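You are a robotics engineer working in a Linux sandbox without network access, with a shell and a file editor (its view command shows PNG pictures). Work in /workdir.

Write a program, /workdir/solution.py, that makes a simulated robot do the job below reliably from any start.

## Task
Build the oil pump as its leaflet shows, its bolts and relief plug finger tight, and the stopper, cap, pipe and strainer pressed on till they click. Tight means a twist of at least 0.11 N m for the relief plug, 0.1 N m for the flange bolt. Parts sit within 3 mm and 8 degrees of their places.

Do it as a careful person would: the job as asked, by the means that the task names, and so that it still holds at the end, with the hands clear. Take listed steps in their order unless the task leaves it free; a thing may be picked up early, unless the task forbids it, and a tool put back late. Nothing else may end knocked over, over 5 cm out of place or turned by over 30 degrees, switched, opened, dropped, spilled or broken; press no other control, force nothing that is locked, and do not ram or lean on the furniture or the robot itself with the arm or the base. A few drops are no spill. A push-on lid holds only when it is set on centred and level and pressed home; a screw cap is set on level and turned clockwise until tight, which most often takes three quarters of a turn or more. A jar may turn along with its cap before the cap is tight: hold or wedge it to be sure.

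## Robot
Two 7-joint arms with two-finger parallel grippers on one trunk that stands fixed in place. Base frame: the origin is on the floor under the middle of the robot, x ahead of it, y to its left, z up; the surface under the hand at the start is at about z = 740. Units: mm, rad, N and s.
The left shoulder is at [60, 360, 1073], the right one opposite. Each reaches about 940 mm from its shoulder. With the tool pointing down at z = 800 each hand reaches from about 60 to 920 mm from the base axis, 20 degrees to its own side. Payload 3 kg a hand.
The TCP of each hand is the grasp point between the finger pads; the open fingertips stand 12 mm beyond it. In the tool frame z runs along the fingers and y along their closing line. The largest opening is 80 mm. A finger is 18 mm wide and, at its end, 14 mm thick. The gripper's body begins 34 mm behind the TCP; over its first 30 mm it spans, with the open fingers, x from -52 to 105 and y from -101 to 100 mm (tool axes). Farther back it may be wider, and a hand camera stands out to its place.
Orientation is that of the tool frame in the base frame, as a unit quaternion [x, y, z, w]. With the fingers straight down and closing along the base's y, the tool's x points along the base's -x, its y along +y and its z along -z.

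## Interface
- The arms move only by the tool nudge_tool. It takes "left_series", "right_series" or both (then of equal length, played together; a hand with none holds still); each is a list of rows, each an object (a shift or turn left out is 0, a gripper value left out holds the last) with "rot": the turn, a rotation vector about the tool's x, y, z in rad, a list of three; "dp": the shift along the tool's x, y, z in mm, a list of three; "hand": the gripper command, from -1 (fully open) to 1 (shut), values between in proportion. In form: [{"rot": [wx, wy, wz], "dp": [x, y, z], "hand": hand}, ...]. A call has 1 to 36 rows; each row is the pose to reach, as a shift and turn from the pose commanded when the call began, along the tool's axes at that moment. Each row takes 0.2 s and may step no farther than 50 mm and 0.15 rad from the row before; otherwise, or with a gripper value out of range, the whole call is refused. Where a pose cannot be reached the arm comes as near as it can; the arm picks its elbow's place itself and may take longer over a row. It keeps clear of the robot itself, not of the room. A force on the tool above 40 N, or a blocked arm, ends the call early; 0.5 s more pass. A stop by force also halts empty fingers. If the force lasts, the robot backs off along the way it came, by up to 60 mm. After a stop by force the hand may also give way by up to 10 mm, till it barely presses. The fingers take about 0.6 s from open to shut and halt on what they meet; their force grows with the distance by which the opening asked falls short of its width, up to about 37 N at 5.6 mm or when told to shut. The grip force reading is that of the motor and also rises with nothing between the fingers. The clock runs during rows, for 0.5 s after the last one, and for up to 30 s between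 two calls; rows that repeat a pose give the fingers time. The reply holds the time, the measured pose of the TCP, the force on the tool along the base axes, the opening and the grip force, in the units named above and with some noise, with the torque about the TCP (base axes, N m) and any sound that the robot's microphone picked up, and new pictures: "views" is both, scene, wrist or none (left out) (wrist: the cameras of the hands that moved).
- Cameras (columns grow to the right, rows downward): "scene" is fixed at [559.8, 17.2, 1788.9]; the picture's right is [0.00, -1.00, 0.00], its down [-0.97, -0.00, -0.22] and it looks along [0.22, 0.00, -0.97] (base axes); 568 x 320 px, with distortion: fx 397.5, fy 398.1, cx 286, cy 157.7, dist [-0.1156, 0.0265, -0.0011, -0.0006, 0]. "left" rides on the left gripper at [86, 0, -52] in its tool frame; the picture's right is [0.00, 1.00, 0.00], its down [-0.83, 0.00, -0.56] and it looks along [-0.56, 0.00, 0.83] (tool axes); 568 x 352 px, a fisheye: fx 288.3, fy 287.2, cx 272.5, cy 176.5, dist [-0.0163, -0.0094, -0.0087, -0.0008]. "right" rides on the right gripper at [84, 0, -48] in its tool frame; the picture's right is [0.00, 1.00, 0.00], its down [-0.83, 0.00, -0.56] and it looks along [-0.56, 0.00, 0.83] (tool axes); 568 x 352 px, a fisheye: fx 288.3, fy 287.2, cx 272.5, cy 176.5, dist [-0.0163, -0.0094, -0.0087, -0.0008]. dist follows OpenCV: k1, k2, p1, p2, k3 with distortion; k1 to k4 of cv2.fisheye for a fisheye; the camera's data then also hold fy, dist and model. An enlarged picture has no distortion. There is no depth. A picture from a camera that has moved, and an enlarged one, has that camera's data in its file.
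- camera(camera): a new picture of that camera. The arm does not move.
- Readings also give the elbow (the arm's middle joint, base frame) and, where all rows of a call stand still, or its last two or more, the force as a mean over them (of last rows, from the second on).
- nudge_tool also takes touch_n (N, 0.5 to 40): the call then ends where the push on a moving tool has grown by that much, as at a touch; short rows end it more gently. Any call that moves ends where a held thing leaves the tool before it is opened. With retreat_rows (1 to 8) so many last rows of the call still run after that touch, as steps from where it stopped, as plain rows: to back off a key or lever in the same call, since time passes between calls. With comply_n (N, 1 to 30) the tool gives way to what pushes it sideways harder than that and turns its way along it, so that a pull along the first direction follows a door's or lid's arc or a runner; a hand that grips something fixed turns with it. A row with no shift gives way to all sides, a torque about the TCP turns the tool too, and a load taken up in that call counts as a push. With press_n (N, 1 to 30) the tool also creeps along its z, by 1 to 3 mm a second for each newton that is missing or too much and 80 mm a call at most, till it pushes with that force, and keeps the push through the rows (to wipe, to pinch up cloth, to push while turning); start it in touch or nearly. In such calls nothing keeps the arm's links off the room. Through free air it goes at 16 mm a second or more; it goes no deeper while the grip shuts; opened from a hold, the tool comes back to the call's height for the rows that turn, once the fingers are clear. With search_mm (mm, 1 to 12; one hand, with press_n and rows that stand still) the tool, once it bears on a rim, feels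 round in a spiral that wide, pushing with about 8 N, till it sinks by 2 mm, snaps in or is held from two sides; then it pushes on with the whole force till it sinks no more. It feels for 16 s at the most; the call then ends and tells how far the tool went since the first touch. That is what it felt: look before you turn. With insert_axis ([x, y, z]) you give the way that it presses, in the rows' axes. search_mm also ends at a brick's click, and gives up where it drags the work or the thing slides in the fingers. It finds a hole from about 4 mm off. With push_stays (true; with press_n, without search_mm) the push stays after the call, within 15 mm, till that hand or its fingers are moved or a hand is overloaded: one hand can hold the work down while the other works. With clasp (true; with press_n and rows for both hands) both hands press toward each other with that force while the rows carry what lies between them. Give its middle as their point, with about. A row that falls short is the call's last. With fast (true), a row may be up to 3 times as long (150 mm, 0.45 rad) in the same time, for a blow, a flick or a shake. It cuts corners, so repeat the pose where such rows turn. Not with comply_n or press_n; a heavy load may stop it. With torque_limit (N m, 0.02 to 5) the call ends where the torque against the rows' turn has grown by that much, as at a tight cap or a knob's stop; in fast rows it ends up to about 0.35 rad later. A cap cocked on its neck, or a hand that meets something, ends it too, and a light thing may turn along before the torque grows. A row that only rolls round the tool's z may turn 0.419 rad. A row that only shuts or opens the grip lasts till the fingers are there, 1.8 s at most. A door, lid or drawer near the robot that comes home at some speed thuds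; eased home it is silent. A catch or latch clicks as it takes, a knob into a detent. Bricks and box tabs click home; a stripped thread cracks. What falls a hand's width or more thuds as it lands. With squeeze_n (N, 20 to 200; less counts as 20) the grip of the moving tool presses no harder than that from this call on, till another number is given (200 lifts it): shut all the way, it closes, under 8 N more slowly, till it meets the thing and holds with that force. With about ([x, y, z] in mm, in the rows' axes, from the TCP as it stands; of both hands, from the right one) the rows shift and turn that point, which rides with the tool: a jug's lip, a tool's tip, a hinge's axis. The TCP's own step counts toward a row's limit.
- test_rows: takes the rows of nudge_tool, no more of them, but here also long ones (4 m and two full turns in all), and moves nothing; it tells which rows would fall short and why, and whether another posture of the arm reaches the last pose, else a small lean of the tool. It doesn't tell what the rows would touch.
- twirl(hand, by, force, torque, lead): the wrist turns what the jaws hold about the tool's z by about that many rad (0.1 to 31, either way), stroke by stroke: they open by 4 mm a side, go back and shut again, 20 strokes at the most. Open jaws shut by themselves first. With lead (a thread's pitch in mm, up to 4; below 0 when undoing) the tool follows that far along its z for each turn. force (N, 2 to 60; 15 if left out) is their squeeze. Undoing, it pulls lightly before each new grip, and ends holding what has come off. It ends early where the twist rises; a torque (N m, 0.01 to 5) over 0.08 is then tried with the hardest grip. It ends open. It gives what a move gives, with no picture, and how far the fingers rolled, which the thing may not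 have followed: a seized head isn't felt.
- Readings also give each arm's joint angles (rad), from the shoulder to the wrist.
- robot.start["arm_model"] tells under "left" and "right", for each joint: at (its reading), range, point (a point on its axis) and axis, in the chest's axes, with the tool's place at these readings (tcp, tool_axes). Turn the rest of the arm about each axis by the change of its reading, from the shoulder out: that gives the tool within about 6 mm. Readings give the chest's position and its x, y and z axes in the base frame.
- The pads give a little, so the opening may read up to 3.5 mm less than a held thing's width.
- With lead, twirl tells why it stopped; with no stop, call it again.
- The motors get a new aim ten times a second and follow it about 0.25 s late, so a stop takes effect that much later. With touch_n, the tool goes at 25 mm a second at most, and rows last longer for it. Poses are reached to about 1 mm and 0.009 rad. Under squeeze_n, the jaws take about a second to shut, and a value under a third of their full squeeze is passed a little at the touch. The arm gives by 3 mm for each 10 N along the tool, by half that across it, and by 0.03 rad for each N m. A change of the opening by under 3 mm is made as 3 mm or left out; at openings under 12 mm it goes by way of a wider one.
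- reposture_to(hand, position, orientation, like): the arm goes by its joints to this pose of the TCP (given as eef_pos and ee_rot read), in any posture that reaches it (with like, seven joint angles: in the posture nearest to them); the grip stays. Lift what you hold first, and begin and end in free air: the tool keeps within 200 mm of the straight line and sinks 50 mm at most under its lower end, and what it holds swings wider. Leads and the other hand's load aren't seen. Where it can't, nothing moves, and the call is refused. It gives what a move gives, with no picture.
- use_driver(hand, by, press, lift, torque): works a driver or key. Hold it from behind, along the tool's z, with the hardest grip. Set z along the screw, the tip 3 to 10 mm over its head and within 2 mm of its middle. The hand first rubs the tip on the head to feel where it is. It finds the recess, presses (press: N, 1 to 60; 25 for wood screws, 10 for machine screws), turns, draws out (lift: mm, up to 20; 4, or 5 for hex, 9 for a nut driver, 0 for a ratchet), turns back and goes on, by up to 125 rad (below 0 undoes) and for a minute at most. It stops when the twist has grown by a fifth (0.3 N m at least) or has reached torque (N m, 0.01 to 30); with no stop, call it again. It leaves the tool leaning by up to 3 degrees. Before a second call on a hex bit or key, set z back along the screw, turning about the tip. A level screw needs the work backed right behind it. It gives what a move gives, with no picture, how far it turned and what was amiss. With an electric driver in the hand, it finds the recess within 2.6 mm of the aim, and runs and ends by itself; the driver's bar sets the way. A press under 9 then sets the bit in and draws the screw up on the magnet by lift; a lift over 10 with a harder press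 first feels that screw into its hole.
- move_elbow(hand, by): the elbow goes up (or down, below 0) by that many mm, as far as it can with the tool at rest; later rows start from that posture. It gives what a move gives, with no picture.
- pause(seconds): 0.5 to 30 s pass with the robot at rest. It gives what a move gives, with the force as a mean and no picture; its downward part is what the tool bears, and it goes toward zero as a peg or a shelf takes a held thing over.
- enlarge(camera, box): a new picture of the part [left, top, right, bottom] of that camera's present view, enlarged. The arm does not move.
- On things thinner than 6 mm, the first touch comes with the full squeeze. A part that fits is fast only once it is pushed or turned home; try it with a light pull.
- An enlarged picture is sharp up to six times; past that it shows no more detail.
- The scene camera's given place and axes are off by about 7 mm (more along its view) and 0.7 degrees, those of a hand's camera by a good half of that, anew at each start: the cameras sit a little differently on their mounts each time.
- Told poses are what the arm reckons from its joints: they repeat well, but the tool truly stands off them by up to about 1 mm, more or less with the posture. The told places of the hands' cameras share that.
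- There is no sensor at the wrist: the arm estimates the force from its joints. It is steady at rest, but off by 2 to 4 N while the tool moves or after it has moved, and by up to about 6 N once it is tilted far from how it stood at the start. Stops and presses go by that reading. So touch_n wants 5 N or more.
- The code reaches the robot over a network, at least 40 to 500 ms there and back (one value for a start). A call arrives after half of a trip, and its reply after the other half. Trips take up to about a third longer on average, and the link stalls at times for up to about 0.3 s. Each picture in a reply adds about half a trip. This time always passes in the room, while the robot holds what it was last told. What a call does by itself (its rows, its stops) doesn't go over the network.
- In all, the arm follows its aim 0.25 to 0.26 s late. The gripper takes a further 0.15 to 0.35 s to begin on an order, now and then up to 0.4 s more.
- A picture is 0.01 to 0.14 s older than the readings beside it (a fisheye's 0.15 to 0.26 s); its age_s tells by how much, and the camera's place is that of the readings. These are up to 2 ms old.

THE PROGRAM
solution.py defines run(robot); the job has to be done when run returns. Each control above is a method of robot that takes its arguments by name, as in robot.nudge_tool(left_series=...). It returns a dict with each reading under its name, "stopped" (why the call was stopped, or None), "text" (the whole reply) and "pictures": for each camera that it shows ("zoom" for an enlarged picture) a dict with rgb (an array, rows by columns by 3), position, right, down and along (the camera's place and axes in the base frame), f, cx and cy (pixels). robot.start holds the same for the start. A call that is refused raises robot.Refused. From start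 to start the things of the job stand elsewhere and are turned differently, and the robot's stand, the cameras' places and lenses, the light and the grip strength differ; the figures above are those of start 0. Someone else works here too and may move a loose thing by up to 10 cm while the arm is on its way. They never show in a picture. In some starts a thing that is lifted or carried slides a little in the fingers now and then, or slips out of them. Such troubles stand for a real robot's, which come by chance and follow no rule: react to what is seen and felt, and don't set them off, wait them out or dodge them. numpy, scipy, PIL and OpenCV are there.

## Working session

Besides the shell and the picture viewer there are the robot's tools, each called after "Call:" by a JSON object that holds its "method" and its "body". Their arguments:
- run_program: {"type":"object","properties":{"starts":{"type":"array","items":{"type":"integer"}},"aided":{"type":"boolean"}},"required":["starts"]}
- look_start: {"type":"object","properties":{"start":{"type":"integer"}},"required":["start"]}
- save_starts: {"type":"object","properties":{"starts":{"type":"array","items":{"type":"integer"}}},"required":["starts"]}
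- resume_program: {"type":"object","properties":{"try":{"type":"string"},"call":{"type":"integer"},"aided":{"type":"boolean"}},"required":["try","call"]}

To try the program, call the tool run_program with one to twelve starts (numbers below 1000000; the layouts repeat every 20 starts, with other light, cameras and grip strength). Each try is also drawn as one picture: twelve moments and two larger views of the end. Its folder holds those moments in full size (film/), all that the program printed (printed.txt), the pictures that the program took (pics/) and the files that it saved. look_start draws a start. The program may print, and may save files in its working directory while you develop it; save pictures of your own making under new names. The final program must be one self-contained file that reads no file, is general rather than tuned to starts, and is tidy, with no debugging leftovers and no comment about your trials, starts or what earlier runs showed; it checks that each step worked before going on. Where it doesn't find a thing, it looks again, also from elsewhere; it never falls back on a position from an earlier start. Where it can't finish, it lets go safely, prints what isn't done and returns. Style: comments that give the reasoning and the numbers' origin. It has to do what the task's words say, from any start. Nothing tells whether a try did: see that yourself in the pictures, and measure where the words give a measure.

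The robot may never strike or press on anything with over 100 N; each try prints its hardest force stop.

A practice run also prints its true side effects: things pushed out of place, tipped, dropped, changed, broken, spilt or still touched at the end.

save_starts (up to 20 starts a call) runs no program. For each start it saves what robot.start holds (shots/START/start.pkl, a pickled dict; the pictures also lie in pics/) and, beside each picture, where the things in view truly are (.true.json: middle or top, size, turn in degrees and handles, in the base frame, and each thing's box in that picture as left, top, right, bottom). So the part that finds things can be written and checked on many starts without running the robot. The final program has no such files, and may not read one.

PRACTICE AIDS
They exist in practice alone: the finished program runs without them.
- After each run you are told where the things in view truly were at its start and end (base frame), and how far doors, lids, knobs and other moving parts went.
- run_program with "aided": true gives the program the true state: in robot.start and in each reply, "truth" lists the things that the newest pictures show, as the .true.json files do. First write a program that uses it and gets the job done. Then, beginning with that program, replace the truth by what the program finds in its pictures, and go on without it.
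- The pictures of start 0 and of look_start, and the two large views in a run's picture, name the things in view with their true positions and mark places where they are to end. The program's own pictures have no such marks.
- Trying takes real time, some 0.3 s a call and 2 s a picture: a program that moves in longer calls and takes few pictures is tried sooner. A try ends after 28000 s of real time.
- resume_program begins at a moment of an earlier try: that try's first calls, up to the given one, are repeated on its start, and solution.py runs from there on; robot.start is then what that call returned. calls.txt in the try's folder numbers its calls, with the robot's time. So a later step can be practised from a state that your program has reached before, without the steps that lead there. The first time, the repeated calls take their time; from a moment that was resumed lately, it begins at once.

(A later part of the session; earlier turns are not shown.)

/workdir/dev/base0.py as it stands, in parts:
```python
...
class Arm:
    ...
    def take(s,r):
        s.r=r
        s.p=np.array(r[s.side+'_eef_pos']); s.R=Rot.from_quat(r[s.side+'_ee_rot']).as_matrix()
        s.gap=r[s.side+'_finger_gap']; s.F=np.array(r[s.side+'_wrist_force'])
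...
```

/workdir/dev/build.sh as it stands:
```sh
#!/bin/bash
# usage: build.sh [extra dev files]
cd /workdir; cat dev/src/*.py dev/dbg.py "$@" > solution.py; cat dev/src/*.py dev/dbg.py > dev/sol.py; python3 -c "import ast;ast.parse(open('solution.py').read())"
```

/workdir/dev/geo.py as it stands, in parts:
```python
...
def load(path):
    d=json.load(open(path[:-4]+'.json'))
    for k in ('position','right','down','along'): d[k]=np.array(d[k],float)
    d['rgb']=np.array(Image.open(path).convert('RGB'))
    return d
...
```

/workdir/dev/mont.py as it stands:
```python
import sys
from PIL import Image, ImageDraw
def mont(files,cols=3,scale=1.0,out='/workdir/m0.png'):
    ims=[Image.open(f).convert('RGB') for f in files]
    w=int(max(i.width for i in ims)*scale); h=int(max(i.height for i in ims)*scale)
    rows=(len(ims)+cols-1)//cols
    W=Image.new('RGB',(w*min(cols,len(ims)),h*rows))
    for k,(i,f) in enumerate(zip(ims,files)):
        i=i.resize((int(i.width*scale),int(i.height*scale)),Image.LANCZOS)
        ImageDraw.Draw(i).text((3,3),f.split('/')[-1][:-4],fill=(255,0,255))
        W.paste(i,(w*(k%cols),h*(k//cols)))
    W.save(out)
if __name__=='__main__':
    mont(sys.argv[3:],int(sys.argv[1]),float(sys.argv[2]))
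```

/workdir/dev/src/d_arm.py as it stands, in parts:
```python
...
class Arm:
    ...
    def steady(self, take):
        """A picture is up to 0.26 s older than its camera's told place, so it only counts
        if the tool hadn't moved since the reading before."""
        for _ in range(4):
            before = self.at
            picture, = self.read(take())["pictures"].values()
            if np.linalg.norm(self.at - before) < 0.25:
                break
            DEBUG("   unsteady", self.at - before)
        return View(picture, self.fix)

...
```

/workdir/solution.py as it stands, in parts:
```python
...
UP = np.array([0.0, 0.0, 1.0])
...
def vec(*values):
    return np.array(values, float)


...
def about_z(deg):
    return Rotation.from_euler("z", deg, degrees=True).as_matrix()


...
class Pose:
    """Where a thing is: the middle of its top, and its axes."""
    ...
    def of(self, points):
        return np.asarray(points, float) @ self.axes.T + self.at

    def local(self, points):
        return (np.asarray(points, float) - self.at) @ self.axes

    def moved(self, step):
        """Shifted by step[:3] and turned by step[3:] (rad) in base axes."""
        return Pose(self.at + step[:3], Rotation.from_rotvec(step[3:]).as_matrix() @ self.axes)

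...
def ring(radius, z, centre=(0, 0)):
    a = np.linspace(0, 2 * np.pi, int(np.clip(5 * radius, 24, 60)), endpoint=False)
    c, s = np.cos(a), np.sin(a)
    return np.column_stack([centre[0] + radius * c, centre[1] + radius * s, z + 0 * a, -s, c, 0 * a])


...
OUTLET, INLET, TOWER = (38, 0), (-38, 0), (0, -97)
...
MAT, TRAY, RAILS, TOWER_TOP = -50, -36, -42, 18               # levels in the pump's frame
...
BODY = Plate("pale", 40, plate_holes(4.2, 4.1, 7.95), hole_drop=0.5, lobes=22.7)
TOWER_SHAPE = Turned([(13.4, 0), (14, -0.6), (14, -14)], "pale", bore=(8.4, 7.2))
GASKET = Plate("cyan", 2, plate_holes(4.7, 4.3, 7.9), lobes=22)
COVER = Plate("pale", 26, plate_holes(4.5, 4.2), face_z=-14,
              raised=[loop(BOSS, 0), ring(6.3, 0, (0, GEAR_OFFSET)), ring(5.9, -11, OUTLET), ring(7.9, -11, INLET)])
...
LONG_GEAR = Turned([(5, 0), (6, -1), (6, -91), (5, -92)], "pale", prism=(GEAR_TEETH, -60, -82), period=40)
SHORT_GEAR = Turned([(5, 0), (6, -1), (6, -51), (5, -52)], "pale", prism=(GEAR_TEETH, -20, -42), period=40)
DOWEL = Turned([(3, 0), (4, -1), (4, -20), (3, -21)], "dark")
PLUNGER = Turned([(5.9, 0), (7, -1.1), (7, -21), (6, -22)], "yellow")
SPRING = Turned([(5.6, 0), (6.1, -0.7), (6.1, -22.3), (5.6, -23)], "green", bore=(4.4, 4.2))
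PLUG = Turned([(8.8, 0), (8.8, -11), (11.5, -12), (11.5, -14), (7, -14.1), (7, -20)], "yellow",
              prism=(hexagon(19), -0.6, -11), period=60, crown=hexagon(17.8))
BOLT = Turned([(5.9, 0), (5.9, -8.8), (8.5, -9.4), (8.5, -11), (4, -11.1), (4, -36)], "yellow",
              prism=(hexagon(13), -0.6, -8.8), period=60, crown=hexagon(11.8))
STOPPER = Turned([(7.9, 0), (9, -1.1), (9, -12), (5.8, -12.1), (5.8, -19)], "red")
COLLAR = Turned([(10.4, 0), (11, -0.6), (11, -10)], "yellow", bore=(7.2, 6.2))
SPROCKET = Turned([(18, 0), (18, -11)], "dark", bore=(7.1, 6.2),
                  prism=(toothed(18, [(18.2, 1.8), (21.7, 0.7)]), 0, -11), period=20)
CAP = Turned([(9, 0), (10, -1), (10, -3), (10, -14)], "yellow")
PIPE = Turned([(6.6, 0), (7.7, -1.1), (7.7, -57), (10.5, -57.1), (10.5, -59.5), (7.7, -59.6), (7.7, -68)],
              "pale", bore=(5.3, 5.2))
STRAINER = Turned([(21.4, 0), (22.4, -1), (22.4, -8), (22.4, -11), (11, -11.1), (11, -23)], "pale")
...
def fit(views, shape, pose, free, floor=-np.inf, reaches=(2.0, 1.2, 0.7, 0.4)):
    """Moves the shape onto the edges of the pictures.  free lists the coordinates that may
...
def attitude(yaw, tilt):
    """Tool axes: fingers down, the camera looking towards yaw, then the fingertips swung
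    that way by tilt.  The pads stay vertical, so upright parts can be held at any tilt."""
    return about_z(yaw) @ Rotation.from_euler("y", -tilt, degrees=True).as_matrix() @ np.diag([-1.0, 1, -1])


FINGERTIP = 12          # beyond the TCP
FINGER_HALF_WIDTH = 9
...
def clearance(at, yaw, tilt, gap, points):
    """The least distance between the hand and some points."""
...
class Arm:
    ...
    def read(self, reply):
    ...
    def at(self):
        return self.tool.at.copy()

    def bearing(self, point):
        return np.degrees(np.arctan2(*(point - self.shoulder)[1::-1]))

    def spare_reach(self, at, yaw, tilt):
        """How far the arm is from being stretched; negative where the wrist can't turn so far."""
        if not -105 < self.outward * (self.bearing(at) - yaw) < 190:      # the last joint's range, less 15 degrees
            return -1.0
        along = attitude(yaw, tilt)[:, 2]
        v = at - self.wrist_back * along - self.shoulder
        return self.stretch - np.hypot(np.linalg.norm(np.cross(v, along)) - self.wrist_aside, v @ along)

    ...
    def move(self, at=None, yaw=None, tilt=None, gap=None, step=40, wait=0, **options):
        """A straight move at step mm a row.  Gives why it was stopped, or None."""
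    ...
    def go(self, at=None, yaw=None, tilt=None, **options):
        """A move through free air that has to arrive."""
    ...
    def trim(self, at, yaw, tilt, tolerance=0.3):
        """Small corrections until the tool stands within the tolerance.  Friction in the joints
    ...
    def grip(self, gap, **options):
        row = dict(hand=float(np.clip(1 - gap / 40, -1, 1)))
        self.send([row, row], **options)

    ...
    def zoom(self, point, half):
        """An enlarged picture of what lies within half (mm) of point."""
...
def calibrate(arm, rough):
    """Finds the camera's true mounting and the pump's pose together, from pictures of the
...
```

```bash
cd /workdir; cat > dev/dbg.py <<'E'

# ---- development only
import pickle, time, os
np.set_printoptions(precision=2, suppress=True, linewidth=200)
_out = open("out.txt", "w") if os.path.exists("solution.py") and os.getcwd() != "/workdir" else None
_calls = [0]
def DEBUG(*a):
    print(f"[{_calls[0]}]", *[round(float(x), 2) if isinstance(x, (float, np.floating)) else x for x in a], file=_out, flush=True)
class Spy:
    def __init__(self, robot):
        self.r = robot; self.start = robot.start; self.Refused = robot.Refused; self.log = open("texts.txt", "w")
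    def __getattr__(self, name):
        def call(**k):
            r = getattr(self.r, name)(**k); _calls[0] += 1
            self.log.write(f"=== {_calls[0]} {name} { {a: (len(b) if a.endswith('series') else b) for a, b in k.items()} }\n{r['text']}\n"); self.log.flush()
            return r
        return call
def save_state(name, *things):
    arms = [t for t in things if isinstance(t, Arm)]
    r = arms[0].robot
    for a in arms: a.robot = None
    pickle.dump((_calls[0], [dict(t.__dict__, mount=(t.mount.at, t.mount.axes), tool=None, pump=t.pump and (t.pump.at, t.pump.axes)) for t in arms]), open(f"state_{name}.pkl", "wb"))
    for a in arms: a.robot = r
    DEBUG("state", name)
def load_state(robot, path):
    _calls[0], ds = pickle.load(open(path, "rb")); arms = []
    for d in ds:
        a = Arm.__new__(Arm); a.__dict__.update(d); a.robot = robot; a.mount = Pose(*d["mount"]); a.pump = d["pump"] and Pose(*d["pump"]); a.read(robot.start); arms.append(a)
    return arms
E
cat > dev/x_mech.py <<'E'

@dataclass
class Part:
    name: str
    shape: object
    side: str
    floor: float
    height: float
    width: float
    bite: float
    seat: tuple
    mouth: float
    home: tuple

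PARTS = [
    Part("short", SHORT_GEAR, "left", TRAY, 42, 12, 17, (0, -18, 20), 0, (835, 318)),
    Part("long", LONG_GEAR, "left", TRAY, 82, 12, 22, (0, 18, 60), 0, (835, 240)),
    Part("dowel1", DOWEL, "left", TRAY, 15, 8, 8, (0, -51, 10), 0, (775, 344)),
    Part("dowel2", DOWEL, "left", TRAY, 15, 8, 8, (0, 51, 10), 0, (720, 344)),
    Part("plunger", PLUNGER, "left", TRAY, 16, 14, 8, (0, -97, 28), 18, (775, 240)),
    Part("spring", SPRING, "left", TRAY, 17, 12, 8, (0, -97, 28), 18, (775, 292)),
    Part("plug", PLUG, "left", TRAY, 14, 19, 9.5, (0, -97, 32), 18, (775, 395)),
    Part("gasket", GASKET, "right", MAT, 10, 38, 5, (0, 0, 2), 60, (695, -168)),
    Part("cover", COVER, "right", MAT, 26, 60, 11, (0, 0, 28), 60, (835, -168)),
    Part("bolt1", BOLT, "left", TRAY, 25, 13, 7.5, (-30, 48, 25), 14, (720, 240)),
    Part("bolt2", BOLT, "left", TRAY, 25, 13, 7.5, (30, -48, 25), 14, (720, 292)),
    Part("bolt3", BOLT, "left", TRAY, 25, 13, 7.5, (30, 48, 25), 14, (668, 240)),
    Part("bolt4", BOLT, "left", TRAY, 25, 13, 7.5, (-30, -48, 25), 14, (668, 292)),
    Part("stopper", STOPPER, "left", TRAY, 12, 18, 9, (38, 0, 29), 17, (720, 395)),
    Part("collar", COLLAR, "right", MAT, 10, 22, 8, (0, 18, 38), 60, (850, -272)),
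    Part("sprocket", SPROCKET, "right", MAT, 11, 43, 9, (0, 18, 49), 60, (780, -295)),
    Part("cap", CAP, "right", MAT, 14, 20, 11, (0, 18, 63), 60, (850, -326)),
    Part("pipe", PIPE, "left", TRAY, 61, 15.4, 20, (-38, 0, 76), 17, (835, 395)),
    Part("strainer", STRAINER, "right", MAT, 23, 45, 11, (-38, 0, 90), 76, (690, -295)),
]
P = {p.name: p for p in PARTS}

def skin(shape, pose):
    if isinstance(shape, Plate):
        pts = np.vstack([shape.fixed[:, :3], np.column_stack([shape.patch[:, :2], np.full(len(shape.patch), shape.face_z)])])
    else:
        r, z = shape.profile.T
        pts = np.vstack([shape.fixed[:, :3]] + [ring(np.interp(-d, -z, r), d)[::2, :3] for d in np.arange(0, z[-1], -6)])
    return pose.of(pts)

def drop(tilt):
    return FINGERTIP * np.cos(np.radians(tilt)) + FINGER_HALF_WIDTH * abs(np.sin(np.radians(tilt)))

def cost(arm, at, yaw, tilt, gap, points):
    spare = arm.spare_reach(at, yaw, tilt)
    if spare < 12:
        return np.inf
    room = clearance(at, yaw, tilt, gap, points)
    return (np.inf if room < 1 else 0) + 0.5 * abs(tilt) - 3 * min(room, 10) - 0.4 * min(spare, 35) + 0.04 * abs(yaw - arm.bearing(at))

def near(points, at):
    return points[(np.hypot(*(points - at)[:, :2].T) < 130) & (points[:, 2] > at[2] - 25)]

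def plan(arm, part, pose, seat, points, yaws=None):
    best = (np.inf,)
    period = part.shape.period
    for tilt in (0, 5, 10, 14, 18, 22):
        up = UP * (drop(tilt) - part.bite)
        picks = np.arange(-180, 181, 10.) if yaws is None else yaws
        a = np.array([cost(arm, pose.at + up, y, tilt, part.width + 10, near(points, pose.at)) for y in picks])
        turns = np.arange(-180, 181, 10.) if period in (None, 60) else seat.yaw - pose.yaw + np.arange(-360, 361, period)
        for i in np.argsort(a)[:6]:
            for t in turns:
                c = a[i] + 0.03 * abs(t) + cost(arm, seat.at + up, picks[i] + t, tilt, part.width + 6, near(points, seat.at))
                if c < best[0]: best = (c, picks[i], picks[i] + t, tilt)
    return best

def truth(arm, word):
    return [(t["centre"], t["foot_top_z"], t["tilt"], t["yaw"]) for t in arm.reply.get("truth", []) if word in t["name"]] if isinstance(arm.reply.get("truth"), list) else arm.reply.get("truth")

def world(arm, done, skip):
    pts = [skin(TOWER_SHAPE, Pose(arm.pump.of((*TOWER, TOWER_TOP)))), skin(BODY, arm.pump)]
    for p in PARTS:
        if p.name == skip or (p.name in ("plunger", "spring") and p.name in done): continue
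        pts.append(skin(p.shape, Pose(arm.pump.of(p.seat), arm.pump.axes) if p.name in done else Pose(vec(*p.home, arm.pump.at[2] + p.floor + p.height))))
    return np.vstack(pts)

def travel(arm, at, yaw, tilt, level, **k):
    if arm.at[2] < level - 1: arm.go(vec(*arm.at[:2], level))
    arm.go(vec(*at[:2], max(level, at[2])), yaw, tilt, **k)
    if at[2] < level - 1: arm.go(at, step=25)

def locate(arm, part, rough, half):
    floor = arm.pump.at[2] + part.floor
    view = arm.zoom(rough.at - UP * 5, half)
    best = max((fit([view], part.shape, rough.moved(vec(dx, 0, 0, 0, 0, 0)), (0, 1, 5) if part.shape.period else (0, 1), floor) for dx in (-1.5, 0, 1.5)), key=lambda f: f[1])
    return best

def pick(arm, part, done, yaws=None, offset=(0, 0, 0)):
    rough = Pose(vec(*part.home, arm.pump.at[2] + part.floor + part.height))
    seat = Pose(arm.pump.of(part.seat), arm.pump.axes)
    pts = world(arm, done, part.name)
    if yaws is None and part.shape.period == 60: yaws = np.arange(-180, 181, 60.)
    c, y0, y1, tilt = plan(arm, part, Pose(rough.at + offset), Pose(seat.at + offset, seat.axes), pts, yaws)
    DEBUG(part.name, "plan", c, y0, y1, tilt)
    up = UP * (drop(tilt) - part.bite) + offset
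    travel(arm, rough.at + up + UP * (part.bite + 25), y0, tilt, 885, gap=part.width + 10 if part.width > 40 else 45)
    pose, s = locate(arm, part, rough, part.shape.radius + 18)
    DEBUG("  seen", pose.at - rough.at, pose.yaw, s)
    if part.shape.period: y0 += pose.yaw; y1 += pose.yaw * (part.shape.period == 60)
    arm.move(pose.at + up + UP * (part.bite + 4), y0, tilt, gap=part.width + 10)
    st = arm.move(pose.at + up, y0, tilt, step=5, touch_n=7)
    arm.trim(pose.at + up, y0, tilt)
    arm.grip(0, squeeze_n=20 if part.name in ("gasket", "spring") else 200)
    held = Pose(arm.tool.local(pose.at), arm.tool.axes.T @ pose.axes)
    DEBUG("  grip", st, arm.at - pose.at - up, arm.gap, arm.reply[arm.side + "_grip_force"], arm.force)
    st = arm.move(arm.at + UP * 25, step=8)
    DEBUG("  lifted", st, arm.gap, arm.force)
    return held, y1, tilt

def in_hand(arm, part, held):
    pose = Pose(arm.tool.of(held.at), arm.tool.axes @ held.axes)
    view = arm.zoom(pose.at - UP * min(part.shape.length, 50) / 2, max(part.shape.radius, min(part.shape.length, 50) / 2) + 12)
    p, s = fit([view], part.shape, pose, (0, 1))
    DEBUG("  in hand", (p.at - pose.at) @ about_z(arm.yaw), s, arm.gap)

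def above(arm, part, held, yaw, tilt):
    seat = arm.pump.of(part.seat)
    tcp = seat - attitude(yaw, tilt) @ held.at
    hover = tcp + UP * (arm.pump.at[2] + part.mouth + part.shape.length + 4 - seat[2])
    travel(arm, hover, yaw, tilt, max(885, 870 + part.shape.length))
    arm.trim(hover, yaw, tilt)
    in_hand(arm, part, held)
    return tcp

def top_z(arm, held):
    return arm.tool.of(held.at)[2] - arm.pump.at[2]

def lower(arm, part, held, tcp, yaw, tilt, extra=1.0, touch=6):
    st = arm.move(tcp - UP * extra, yaw, tilt, step=3, touch_n=touch)
    DEBUG("  lowered", st, "top", top_z(arm, held), "off", (arm.at - tcp)[:2], arm.force, arm.gap)

def leave(arm, part):
    arm.grip(part.width + 7)
    st = arm.move(arm.at + UP * 30, step=10, wait=1)
    DEBUG("  left", st, arm.force)
    arm.zoom(arm.pump.of(part.seat), 45)

def stroke(arm, tcp, y0, y1, tilt, limit=0.2):
    t0 = arm.torque[2]
    st = arm.move(vec(*tcp[:2], arm.at[2]), y1, tilt, torque_limit=limit)
    DEBUG("   stroke", st, "yaw", arm.yaw, "z", arm.at[2] - tcp[2], "F", arm.force, "T", arm.torque, t0, arm.gap)
    return st

def run(robot):
    robot = Spy(robot)
    L, R = Arm(robot, "left"), Arm(robot, "right")
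    R.go(vec(600, -330, 1000), 0, 0)
    calibrate(L, Pose(vec(780, 50, 802)))
    L.go(vec(600, 330, 1000), 0, 0)
    calibrate(R, L.pump)
    R.go(vec(600, -330, 1000), 0, 0)
    save_state("calib", L, R)
    done = []
    for n in ("short", "long", "dowel1", "dowel2", "plunger", "spring"):
        part = P[n]
        held, yaw, tilt = pick(L, part, done)
        in_hand(L, part, held)
        tcp = above(L, part, held, yaw, tilt)
        lower(L, part, held, tcp, yaw, tilt)
        leave(L, part)
        done.append(n)
        save_state(n, L, R)
    part = P["plug"]
    held, yaw, tilt = pick(L, part, done)
    tcp = above(L, part, held, yaw, tilt)
    lower(L, part, held, tcp, yaw, tilt)
    save_state("plug_set", L, R)
    stroke(L, tcp, yaw, yaw - 60, tilt)
E
dev/build.sh dev/x_mech.py
```

```text
(no output)
```

Call:
{"method": "run_program", "body": {"starts": [2]}}

```text
start 2: the program crashed; ended at 7 s after 3 calls; force stops 0; side effects: none; picture: runs/011_start2/film.png
truly, at the start (base frame, mm): long shafted gear middle [835.0, 239.0, 802.0], turned -90.0 degrees; short shafted gear middle [835.0, 317.0, 782.0], turned -90.0 degrees; dowel pin middle [775.0, 344.0, 770.0], turned -90.0 degrees; dowel pin middle [720.0, 344.0, 770.0], turned -90.0 degrees; relief plunger middle [775.0, 240.0, 771.0], turned -90.0 degrees; relief spring middle [775.0, 292.0, 771.0], turned -90.0 degrees; pump gasket middle [695.0, -168.0, 761.0], turned -90.0 degrees; pump cover middle [835.0, -168.0, 765.0], turned -90.0 degrees; shaft collar middle [850.0, -272.0, 757.0], turned -90.0 degrees; drive sprocket middle [780.0, -295.0, 757.0], turned -90.0 degrees; relief plug middle [775.0, 395.0, 770.0], turned -90.0 degrees; flange bolt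 middle [720.0, 240.0, 773.0], turned -90.0 degrees; flange bolt middle [720.0, 292.0, 773.0], turned -90.0 degrees; flange bolt middle [668.0, 240.0, 773.0], turned -90.0 degrees; flange bolt middle [668.0, 292.0, 773.0], turned -90.0 degrees; outlet stopper middle [720.0, 395.0, 768.0], turned -90.0 degrees
truly, at the end (base frame, mm): long shafted gear middle [835.0, 239.0, 802.0], turned -90.0 degrees; short shafted gear middle [835.0, 317.0, 782.0], turned -90.0 degrees; dowel pin middle [775.0, 344.0, 770.0], turned -90.0 degrees; dowel pin middle [720.0, 344.0, 770.0], turned -90.0 degrees; relief plunger middle [775.0, 240.0, 771.0], turned -90.0 degrees; relief spring middle [775.0, 292.0, 771.0], turned -90.0 degrees; pump gasket middle [695.0, -168.0, 761.0], turned -90.0 degrees; pump cover middle [835.0, -168.0, 765.0], turned -90.0 degrees; shaft collar middle [850.0, -272.0, 757.0], turned -90.0 degrees; drive sprocket middle [780.0, -295.0, 757.0], turned -90.0 degrees; relief plug middle [775.0, 395.0, 770.0], turned -90.0 degrees; flange bolt middle [720.0, 240.0, 773.0], turned -90.0 degrees; flange bolt middle [720.0, 292.0, 773.0], turned -90.0 degrees; flange bolt middle [668.0, 240.0, 773.0], turned -90.0 degrees; flange bolt middle [668.0, 292.0, 773.0], turned -90.0 degrees; outlet stopper middle [720.0, 395.0, 768.0], turned -90.0 degrees
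Traceback (most recent call last):
  File "solution.py", line 768, in run
    calibrate(L, Pose(vec(780, 50, 802)))
    ~~~~~~~~~^^^^^^^^^^^^^^^^^^^^^^^^^^^^
  File "solution.py", line 557, in calibrate
    view = arm.zoom(pose.at, 82)
  File "solution.py", line 527, in zoom
    return self.steady(lambda: self.robot.enlarge(camera=self.side, box=box))
           ~~~~~~~~~~~^^^^^^^^^^^^^^^^^^^^^^^^^^^^^^^^^^^^^^^^^^^^^^^^^^^^^^^
  File "solution.py", line 509, in steady
    picture, = self.read(take())["pictures"].values()
               ~~~~~~~~~^^^^^^^^
  File "solution.py", line 432, in read
    self.tool = Pose(np.array(get("eef_pos"), float), Rotation.from_quat(get("ee_rot")).as_matrix())
                              ~~~^^^^^^^^^^^
  File "solution.py", line 431, in <lambda>
    get = lambda name: reply[f"{self.side}_{name}"]
                       ~~~~~^^^^^^^^^^^^^^^^^^^^^^^
KeyError: 'left_eef_pos'
```

```bash
cd /workdir; python3 - <<'E'
p='dev/src/d_arm.py'; s=open(p).read()
s=s.replace('''            before = self.at
            picture, = self.read(take())["pictures"].values()
            if np.linalg.norm(self.at - before) < 0.25:
                break
            DEBUG("   unsteady", self.at - before)
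''','''            picture, = take()["pictures"].values()
            if np.linalg.norm(picture["position"] - self.tool.of(self.mount.at)) < 0.3:
                break
            DEBUG("   unsteady", picture["position"] - self.tool.of(self.mount.at))
            self.read(self.robot.pause(seconds=0.5))
''')
open(p,'w').write(s)
E
dev/build.sh dev/x_mech.py
```

```text
(no output)
```

Call:
{"method": "run_program", "body": {"starts": [2]}}

```text
start 2: the program ran to its end; ended at 366 s after 372 calls; force stops 0; side effects: oilpump plug is still touched; picture: runs/012_start2/film.png
truly, at the start (base frame, mm): long shafted gear middle [835.0, 239.0, 802.0], turned -90.0 degrees; short shafted gear middle [835.0, 317.0, 782.0], turned -90.0 degrees; dowel pin middle [775.0, 344.0, 770.0], turned -90.0 degrees; dowel pin middle [720.0, 344.0, 770.0], turned -90.0 degrees; relief plunger middle [775.0, 240.0, 771.0], turned -90.0 degrees; relief spring middle [775.0, 292.0, 771.0], turned -90.0 degrees; pump gasket middle [695.0, -168.0, 761.0], turned -90.0 degrees; pump cover middle [835.0, -168.0, 765.0], turned -90.0 degrees; shaft collar middle [850.0, -272.0, 757.0], turned -90.0 degrees; drive sprocket middle [780.0, -295.0, 757.0], turned -90.0 degrees; relief plug middle [775.0, 395.0, 770.0], turned -90.0 degrees; flange bolt middle [720.0, 240.0, 773.0], turned -90.0 degrees; flange bolt middle [720.0, 292.0, 773.0], turned -90.0 degrees; flange bolt middle [668.0, 240.0, 773.0], turned -90.0 degrees; flange bolt middle [668.0, 292.0, 773.0], turned -90.0 degrees; outlet stopper middle [720.0, 395.0, 768.0], turned -90.0 degrees
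truly, at the end (base frame, mm): long shafted gear middle [780.0, 67.0, 816.0], turned -90.0 degrees; short shafted gear middle [780.0, 30.0, 796.0], turned -90.0 degrees; dowel pin middle [779.0, -2.0, 809.0], turned -126.0 degrees; dowel pin middle [780.0, 99.0, 811.0], turned -30.0 degrees; relief plunger middle [779.0, -47.0, 781.0], turned -139.0 degrees; relief spring middle [779.0, -46.0, 804.0], turned -97.0 degrees; pump gasket middle [695.0, -168.0, 761.0], turned -90.0 degrees; pump cover middle [835.0, -168.0, 765.0], turned -90.0 degrees; shaft collar middle [850.0, -272.0, 757.0], turned -90.0 degrees; drive sprocket middle [780.0, -295.0, 757.0], turned -90.0 degrees; relief plug middle [779.0, -47.0, 832.0], turned 180.0 degrees; flange bolt middle [720.0, 240.0, 773.0], turned -90.0 degrees; flange bolt middle [720.0, 292.0, 773.0], turned -90.0 degrees; flange bolt middle [668.0, 240.0, 773.0], turned -90.0 degrees; flange bolt middle [668.0, 292.0, 773.0], turned -90.0 degrees; outlet stopper middle [720.0, 395.0, 769.0], turned -90.0 degrees
```

```bash
cd /workdir; cat runs/012_start2/out.txt
```

```text
[3]    unsteady [ 0.17 -0.38 -0.16]
[5]    unsteady [ 0.17 -0.28 -0.06]
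[7]    unsteady [ 0.17 -0.28 -0.06]
[9]    unsteady [ 0.17 -0.28 -0.06]
[12]    unsteady [0.03 0.05 0.34]
[14]    unsteady [0.03 0.05 0.34]
[16]    unsteady [0.03 0.05 0.34]
[18]    unsteady [0.03 0.05 0.34]
[21]    unsteady [ 0.21 -0.23  0.11]
[27]    unsteady [-0.45 -0.26  0.15]
[29]    unsteady [-0.45 -0.26  0.05]
[31]    unsteady [-0.45 -0.26  0.05]
[33]    unsteady [-0.45 -0.26  0.05]
[37] calib left [-2.63  4.3  -1.33] [ 0.31 -0.15 -0.02] [780.14  49.68 802.23] -0.02 6 0.29
[41]    unsteady [-0.12 -0.34 -0.08]
[43]    unsteady [-0.12 -0.24 -0.18]
[45]    unsteady [-0.12 -0.34 -0.18]
[47]    unsteady [-0.12 -0.34 -0.18]
[50]    unsteady [-0.16 -0.29 -0.12]
[52]    unsteady [-0.16 -0.29 -0.02]
[54]    unsteady [-0.16 -0.29 -0.12]
[56]    unsteady [-0.16 -0.29 -0.02]
[59]    unsteady [-0.13 -0.18 -0.26]
[61]    unsteady [-0.13 -0.18 -0.26]
[63]    unsteady [-0.13 -0.18 -0.26]
[65]    unsteady [-0.13 -0.18 -0.26]
[70]    unsteady [-0.13 -0.   -0.3 ]
[72]    unsteady [ 0.1   0.03 -0.3 ]
[77] calib right [  0.46   1.24 -10.44] [0.08 0.16 0.29] [780.14  49.55 801.53] -0.05 6 0.32
[79] state calib
[79] short plan -73.49 -40.0 -40.02 5
[82]    unsteady [ 0.06 -0.22 -0.4 ]
[84]   seen [ 0.04 -0.18  0.  ] 0.01 0.82
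[87]   grip None [ 0.06 -0.02  0.73] 11.4 33.1 [-0.3 -0.6  0.4]
[88]   lifted None 11.4 [-1.  -0.6 -2.2]
[89]   in hand [0.68 0.2  0.  ] 0.56 11.4
[100]    unsteady [0.22 0.16 0.27]
[102]    unsteady [0.3  0.03 0.14]
[104]    unsteady [0.3  0.03 0.14]
[106]    unsteady [0.3  0.03 0.14]
[107]   in hand [1.23 0.32 0.  ] 0.52 11.4
[108]   lowered None top 20.0 off [-0.2  -0.07] [-1.8  0.6  3.7] 11.4
[110]   left None [-0.1 -0.3  1.6]
[111]    unsteady [ 0.39 -0.08  0.15]
[113]    unsteady [ 0.39 -0.08  0.15]
[115]    unsteady [ 0.29 -0.08  0.25]
[117]    unsteady [ 0.39 -0.08  0.15]
[118] state short
[118] long plan -82.47 -10.0 -10.02 5
[121]    unsteady [ 0.46 -0.47  0.41]
[123]    unsteady [ 0.22 -0.24  0.23]
[125]    unsteady [ 0.22 -0.24  0.23]
[127]    unsteady [ 0.22 -0.24  0.23]
[128]   seen [ 0.   -0.29  0.  ] 0.19 0.71
[138]   grip None [ 0.1  -0.21 -0.07] 12.0 33.1 [ 2.1 -0.8  2.6]
[139]   lifted None 12.0 [ 0.5  0.5 -1.8]
[140]   in hand [-0.24 -0.27  0.  ] 0.7 12.0
[150]   in hand [-0.1  -0.06  0.  ] 0.68 12.0
[151]   lowered None top 60.2 off [0.12 0.01] [ 0.9  0.6 -0.6] 12.0
[153]   left None [ 0.9 -0.8  0.8]
[154]    unsteady [ 0.17 -0.35 -0.2 ]
[156]    unsteady [ 0.26 -0.34 -0.19]
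[158]    unsteady [ 0.26 -0.34 -0.19]
[160]    unsteady [ 0.16 -0.34 -0.19]
[161] state long
[161] dowel1 plan -50.96 -10.0 -40.0 10
[165]    unsteady [0.29 0.21 0.17]
[167]    unsteady [0.29 0.01 0.17]
[169]    unsteady [0.29 0.01 0.17]
[171]    unsteady [0.29 0.01 0.17]
[172]   seen [ 1.25 -0.39  0.  ] 0.0 0.97
[178]   grip None [-0.75 -0.11 -0.81] 6.6 33.2 [1.1 0.  2.4]
[179]   lifted None 6.6 [-0.2  0.2  0.2]
[180]    unsteady [ 0.33 -0.17  0.34]
[182]    unsteady [ 0.33 -0.17  0.24]
[184]    unsteady [ 0.33 -0.17  0.24]
[186]    unsteady [ 0.33 -0.17  0.24]
[187]   in hand [ 0.62 -0.21  0.  ] 0.67 6.6
[198]   in hand [ 0.09 -0.06  0.  ] 0.66 6.6
[199]   lowered stopped in row 5 (left hand): the force on the tool changed by as much as was asked; the commanded pose now lies on the row's line, as far along as the tool got top 17.9 off [ 0.68 -0.27] [ 1.1  1.  -1.2] 6.6
[201]   left None [-0.7 -0.5  0.6]
[202]    unsteady [-0.25 -0.28  0.08]
[204]    unsteady [-0.32 -0.26 -0.1 ]
[206]    unsteady [-0.25 -0.28  0.08]
[208]    unsteady [-0.25 -0.28  0.08]
[209] state dowel1
[209] dowel2 plan -58.95 0.0 60.0 0
[213]    unsteady [ 0.2  -0.02  0.32]
[215]    unsteady [ 0.2  -0.02  0.32]
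[217]    unsteady [ 0.2  -0.02  0.32]
[219]    unsteady [ 0.2  -0.02  0.32]
[220]   seen [ 1.07 -0.33  0.  ] 0.0 0.95
[228]   grip None [-0.07  0.13 -0.03] 6.9 32.5 [ 0.9 -1.2  0.4]
[229]   lifted None 6.9 [ 0.9 -0.6 -0.6]
[230]    unsteady [ 0.1  -0.33  0.03]
[232]    unsteady [ 0.2  -0.43 -0.07]
[234]    unsteady [ 0.2  -0.43 -0.17]
[236]    unsteady [ 0.2  -0.43 -0.07]
[237]   in hand [-0.15 -0.15  0.  ] 0.57 6.9
[248]    unsteady [0.48 0.3  0.4 ]
[250]    unsteady [0.35 0.28 0.3 ]
[252]    unsteady [0.35 0.18 0.2 ]
[254]    unsteady [0.35 0.28 0.3 ]
[255]   in hand [0.43 0.12 0.  ] 0.66 6.9
[256]   lowered stopped in row 5 (left hand): the force on the tool changed by as much as was asked; the commanded pose now lies on the row's line, as far along as the tool got top 19.4 off [ 0.4  -0.19] [ 0.8 -1.3  0.5] 6.9
[258]   left None [ 1.  -1.2 -0.3]
[259]    unsteady [ 0.29 -0.07 -0.25]
[261] state dowel2
[261] plunger plan -43.56 20.0 -30.0 18
[265]    unsteady [0.23 0.13 0.41]
[267]    unsteady [0.44 0.3  0.38]
[269]    unsteady [0.41 0.22 0.15]
[271]    unsteady [0.45 0.23 0.35]
[272]   seen [1.33 0.1  0.  ] 0.0 0.98
[278]   grip None [-0.03 -0.   -0.33] 12.6 32.3 [ 0.1 -0.5  1.5]
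[279]   lifted None 12.6 [ 0.  -0.4  0.8]
[280]    unsteady [ 0.35  0.05 -0.19]
[282]    unsteady [ 0.25  0.05 -0.29]
[284]    unsteady [ 0.25  0.05 -0.29]
[286]    unsteady [ 0.25  0.05 -0.29]
[287]   in hand [-0.95  0.02  0.  ] 0.72 12.6
[293]   in hand [-0.12  0.21  0.  ] 0.8 12.6
[294]   lowered None top 28.5 off [0.51 0.6 ] [ 3.1 -0.8  1.3] 12.6
[296]   left None [-1.2 -1.4  0.8]
[297] state plunger
[297] spring plan -45.36 -20.0 -30.0 18
[301]    unsteady [ 0.22 -0.58  0.01]
[303]    unsteady [ 0.32 -0.58 -0.09]
[305]    unsteady [ 0.32 -0.58  0.01]
[307]    unsteady [ 0.32 -0.58  0.01]
[308]   seen [-0.33 -0.11  0.  ] 0.0 0.8
[311]   grip None [0.03 0.11 0.07] 11.1 18.7 [0.3 0.  0.6]
[312]   lifted None 11.1 [-0.5 -0.1  1.3]
[313]   in hand [1.2  0.17 0.  ] 0.46 11.1
[324]    unsteady [-0.28 -0.32 -0.62]
[326]    unsteady [ 0.15 -0.35 -0.08]
[328]    unsteady [ 0.05 -0.45  0.02]
[330]    unsteady [ 0.05 -0.45  0.02]
[331]   in hand [ 0.37 -0.02  0.  ] 0.36 11.1
[332]   lowered None top 28.0 off [-0.14  0.  ] [ 1.2 -0.1  3.6] 11.1
[334]   left None [-1.2 -1.2  1.8]
[335]    unsteady [ 0.1  -0.07  0.31]
[337] state spring
[337] plug plan -52.61 0.0 -30.0 18
[341]    unsteady [ 0.33  0.13 -0.48]
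[343]    unsteady [ 0.33 -0.06 -0.38]
[345]    unsteady [ 0.33 -0.16 -0.38]
[347]    unsteady [ 0.33 -0.16 -0.38]
[348]   seen [ 0.8  -0.34  0.  ] -0.55 0.94
[358]   grip None [ 1.   -0.26  0.07] 18.3 33.1 [-0.6  0.2  0.4]
[359]   lifted None 18.3 [0.5 0.1 0.6]
[370]   in hand [-1.33 -0.15  0.  ] 0.59 18.3
[371]   lowered stopped in row 2 (left hand): the force on the tool changed by as much as was asked; the commanded pose now lies on the row's line, as far along as the tool got top 41.4 off [-0.4   0.23] [-4.7  3.3  2. ] 18.3
[371] state plug_set
[372]    stroke None yaw -90.54 z 8.99 F [-9.7  5.   2.2] T [0.01 0.13 0.16] 0.32 18.3
```

```bash
cd /workdir; python3 - <<'E'
import re
t=open('runs/012_start2/texts.txt').read().split('=== ')[1:]
for b in t:
    n=int(b.split()[0])
    if n>=357 or n in (197,199,200,201,247,256,257):
        if 'nudge' in b.split()[1]:
            g=lambda k:re.search(k+r': (.*)',b).group(1)
            print(b.split('\n')[0][:90],'|',g('left_eef_pos'),g('left_wrist_force'),g('left_torque'))
print(t[370]); 
E
ls runs/012_start2/pics/*.png | tail -50 | xargs -n1 basename | tr '\n' ' '
```

```text
197 nudge_tool {'left_series': 1} | [779.5, -1.0, 831.6] [0.4, -0.1, 0.4] [-0.12, 0.08, 0.21]
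199 nudge_tool {'left_series': 6, 'touch_n': 6} | [780.1, -1.3, 824.7] [1.1, 1.0, -1.2] [-0.41, 0.16, 0.29]
200 nudge_tool {'left_series': 2} | [778.9, -1.1, 825.8] [0.6, 0.8, 0.8] [-0.31, 0.02, 0.16]
201 nudge_tool {'left_series': 5} | [779.5, -0.8, 855.4] [-0.7, -0.5, 0.6] [-0.24, 0.05, 0.19]
247 nudge_tool {'left_series': 1} | [779.5, 101.1, 830.6] [1.0, -1.1, 1.0] [-0.06, 0.17, 0.14]
256 nudge_tool {'left_series': 6, 'touch_n': 6} | [780.4, 100.5, 825.6] [0.8, -1.3, 0.5] [-0.06, -0.14, 0.31]
257 nudge_tool {'left_series': 2} | [780.4, 100.5, 825.5] [0.5, -1.2, 0.5] [-0.08, -0.13, 0.31]
357 nudge_tool {'left_series': 1} | [776.8, 394.5, 785.0] [-0.7, 0.4, 0.3] [-0.26, -0.11, 0.18]
358 nudge_tool {'left_series': 2, 'squeeze_n': 200} | [776.8, 394.4, 785.0] [-0.6, 0.2, 0.4] [-0.26, -0.1, 0.19]
359 nudge_tool {'left_series': 4} | [776.4, 394.8, 809.3] [0.5, 0.1, 0.6] [-0.24, 0.14, 0.09]
360 nudge_tool {'left_series': 3} | [776.1, 394.2, 890.2] [0.1, -0.1, 0.2] [-0.23, -0.1, 0.06]
361 nudge_tool {'left_series': 12} | [781.6, -47.9, 887.3] [0.0, 0.2, -0.8] [-0.33, 0.04, 0.11]
362 nudge_tool {'left_series': 2} | [781.5, -47.8, 849.1] [0.3, 1.8, 1.3] [-0.08, 0.02, 0.28]
363 nudge_tool {'left_series': 1} | [781.5, -47.8, 849.3] [0.5, 2.1, 1.1] [-0.09, 0.04, 0.26]
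364 nudge_tool {'left_series': 1} | [780.2, -48.7, 849.5] [1.1, 0.1, 1.6] [0.02, 0.07, 0.29]
365 nudge_tool {'left_series': 1} | [780.4, -47.7, 848.5] [-0.3, 1.9, 1.3] [-0.43, 0.16, 0.25]
366 nudge_tool {'left_series': 1} | [780.3, -47.8, 848.5] [-1.6, 3.5, 0.9] [-0.32, 0.3, 0.34]
367 nudge_tool {'left_series': 1} | [780.4, -47.8, 848.5] [-2.3, 3.5, 0.7] [-0.3, 0.27, 0.32]
368 nudge_tool {'left_series': 1} | [780.4, -47.8, 848.5] [-1.7, 3.4, -0.8] [-0.33, 0.25, 0.32]
369 nudge_tool {'left_series': 1} | [780.4, -47.8, 848.5] [-1.9, 3.3, -0.7] [-0.33, 0.24, 0.32]
371 nudge_tool {'left_series': 4, 'touch_n': 6} | [780.4, -47.8, 848.4] [-4.7, 3.3, 2.0] [-0.35, 0.12, 0.32]
372 nudge_tool {'left_series': 8, 'torque_limit': 0.2} | [779.4, -48.5, 848.0] [-9.7, 5.0, 2.2] [0.01, 0.13, 0.16]
371 nudge_tool {'left_series': 4, 'touch_n': 6}
clock: 363.9
left_eef_pos: [780.4, -47.8, 848.4]
left_ee_rot: [0.26, 0.953, -0.041, 0.149]
left_wrist_force: [-4.7, 3.3, 2.0]
left_torque: [-0.35, 0.12, 0.32]
left_finger_gap: 18.3
left_grip_force: 33.0
left_joint angles: [0.243, 1.105, 0.442, 1.086, -0.532, 0.737, 0.211]
left_elbow: [357.9, 250.1, 1149.1]
right_eef_pos: [600.4, -330.5, 1000.1]
right_ee_rot: [0.0, 1.0, -0.001, -0.002]
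right_wrist_force: [-0.2, 0.8, 1.2]
right_torque: [0.01, -0.13, 0.02]
right_finger_gap: 80.1
right_grip_force: 0.0
right_joint angles: [-0.106, 0.066, 0.162, 2.18, -0.016, 0.901, 0.066]
right_elbow: [163.1, -357.9, 1383.1]
left joints allow a turn about the tool's z of: [4.014, -2.269]
chest position: [-0.4, 0.2, 1073.0]
chest axes: [[1.0, 0.0, 0.0001], [0.0, 1.0, -0.0001], [-0.0001, 0.0001, 1.0]]
stopped in row 2 (left hand): the force on the tool changed by as much as was asked; the commanded pose now lies on the row's line, as far along as the tool got

195_zoom.png 205_zoom.png 207_zoom.png 210_zoom.png 212_zoom.png 225_zoom.png 229_zoom.png 231_zoom.png 233_zoom.png 236_zoom.png 241_zoom.png 243_zoom.png 245_zoom.png 248_zoom.png 259_zoom.png 261_zoom.png 264_zoom.png 266_zoom.png 279_zoom.png 281_zoom.png 283_zoom.png 285_zoom.png 290_zoom.png 292_zoom.png 297_zoom.png 299_zoom.png 301_zoom.png 303_zoom.png 312_zoom.png 315_zoom.png 317_zoom.png 319_zoom.png 326_zoom.png 330_zoom.png 335_zoom.png 337_zoom.png 339_zoom.png 341_zoom.png 347_zoom.png 359_zoom.png 361_zoom.png 363_zoom.png 365_zoom.png 371_zoom.png 373_zoom.png 377_zoom.png 379_zoom.png 381_zoom.png 383_zoom.png 407_zoom.png 
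```

```bash
cd /workdir; P=runs/012_start2/pics; python3 dev/mont.py 4 0.6 $P/089_zoom.png $P/161_zoom.png $P/187_zoom.png $P/198_zoom.png $P/209_zoom.png $P/261_zoom.png $P/337_zoom.png $P/370_zoom.png
```

```text
Traceback (most recent call last):
  File "/workdir/dev/mont.py", line 14, in <module>
    mont(sys.argv[3:],int(sys.argv[1]),float(sys.argv[2]))
    ~~~~^^^^^^^^^^^^^^^^^^^^^^^^^^^^^^^^^^^^^^^^^^^^^^^^^^
  File "/workdir/dev/mont.py", line 4, in mont
    ims=[Image.open(f).convert('RGB') for f in files]
         ~~~~~~~~~~^^^
FileNotFoundError: [Errno 2] No such file or directory: 'runs/012_start2/pics/089_zoom.png'
```

View /workdir/m0.png

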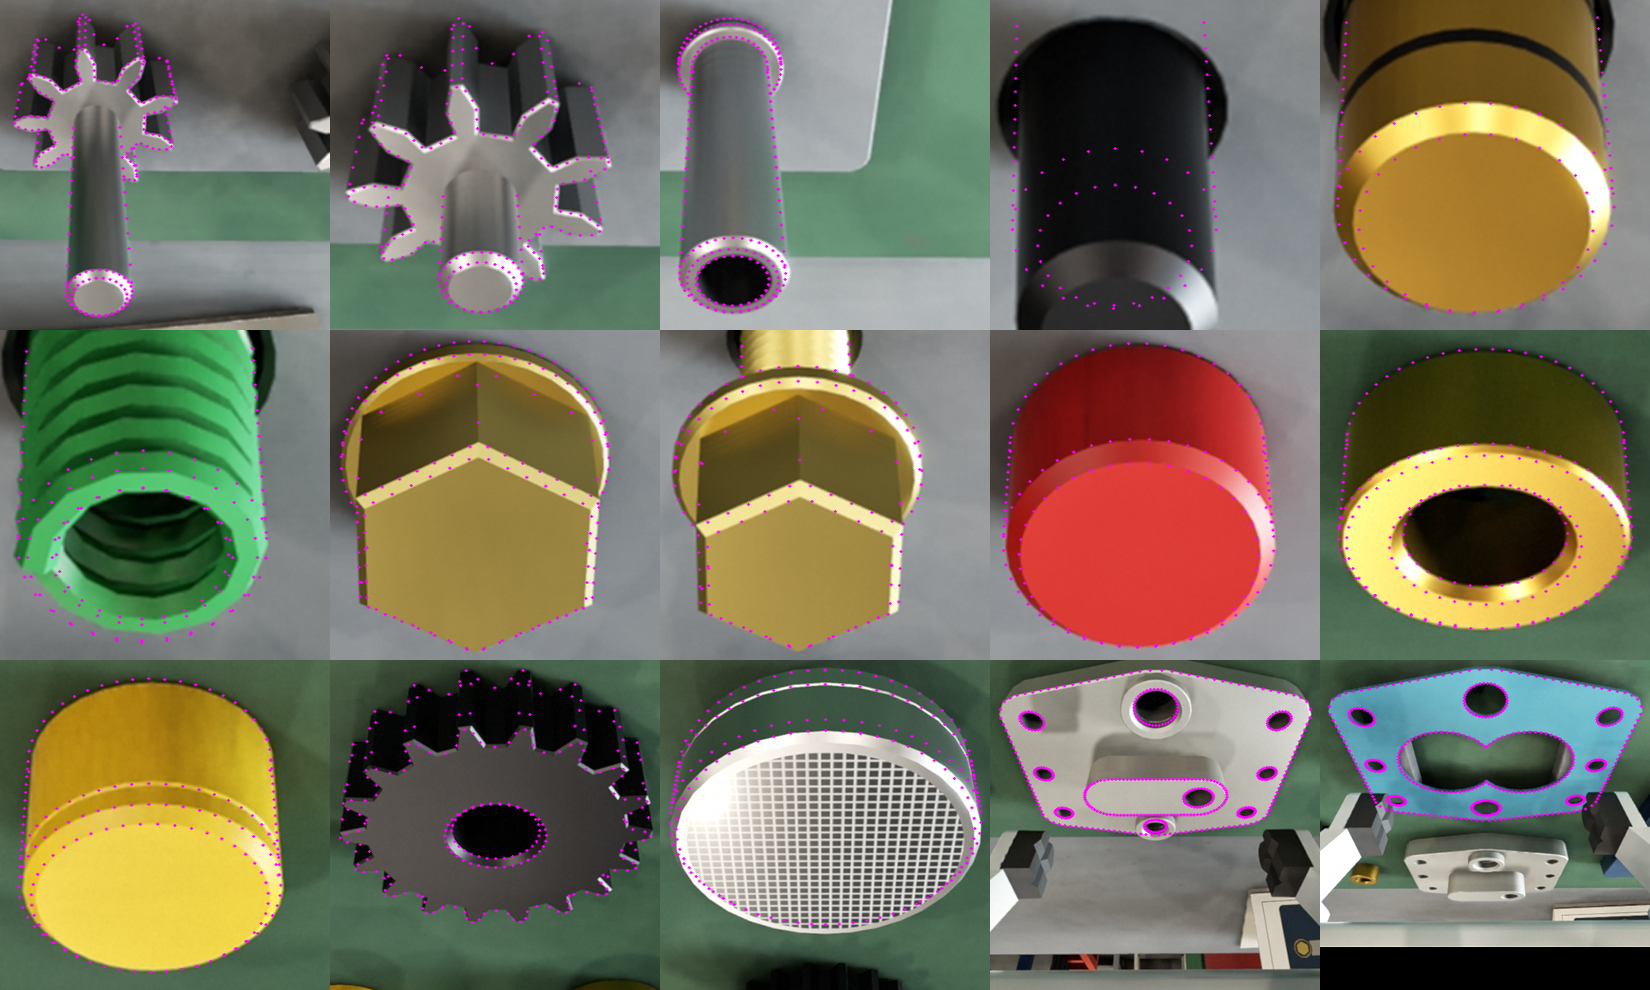

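```bash
cd /workdir; cat > dev/pics.py <<'E'
# usage: pics.py RUN cols scale call...   (montage of the pictures taken at/just before these calls; a-b = all between)
import sys,glob,os,re
from PIL import Image, ImageDraw
def table(run):
    run=glob.glob(f'/workdir/runs/{run}*')[0] if not os.path.isdir(run) else run
    calls=[int(l.split()[1]) for l in open(run+'/texts.txt') if re.match(r'=== \d+ (enlarge|camera)',l)]
    files=[f for f in sorted(glob.glob(run+'/pics/*.png'),key=lambda f:int(os.path.basename(f).split('_')[0])) if not os.path.basename(f).startswith('000')]
    return dict(zip(calls,files[-len(calls):]))
if __name__=='__main__':
    T=table(sys.argv[1]); cols=int(sys.argv[2]); sc=float(sys.argv[3]); sel=[]
    for a in sys.argv[4:]:
        if '-' in a: lo,hi=map(int,a.split('-')); sel+=[c for c in T if lo<=c<=hi]
        else: sel.append(max(c for c in T if c<=int(a)))
    w=int(568*sc); W=Image.new('RGB',(w*min(cols,len(sel)),w*((len(sel)+cols-1)//cols)))
    for k,c in enumerate(sel):
        i=Image.open(T[c]).convert('RGB'); i=i.resize((int(i.width*sc),int(i.height*sc)),Image.LANCZOS)
        ImageDraw.Draw(i).text((3,3),str(c),fill=(255,0,255)); W.paste(i,(w*(k%cols),w*(k//cols)))
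    W.save('/workdir/m0.png')
E
python3 dev/pics.py 012 4 0.6 89 161 187 198 209 261 337 370; wc -l runs/012_start2/calls.txt
```

```text
372 runs/012_start2/calls.txt
```

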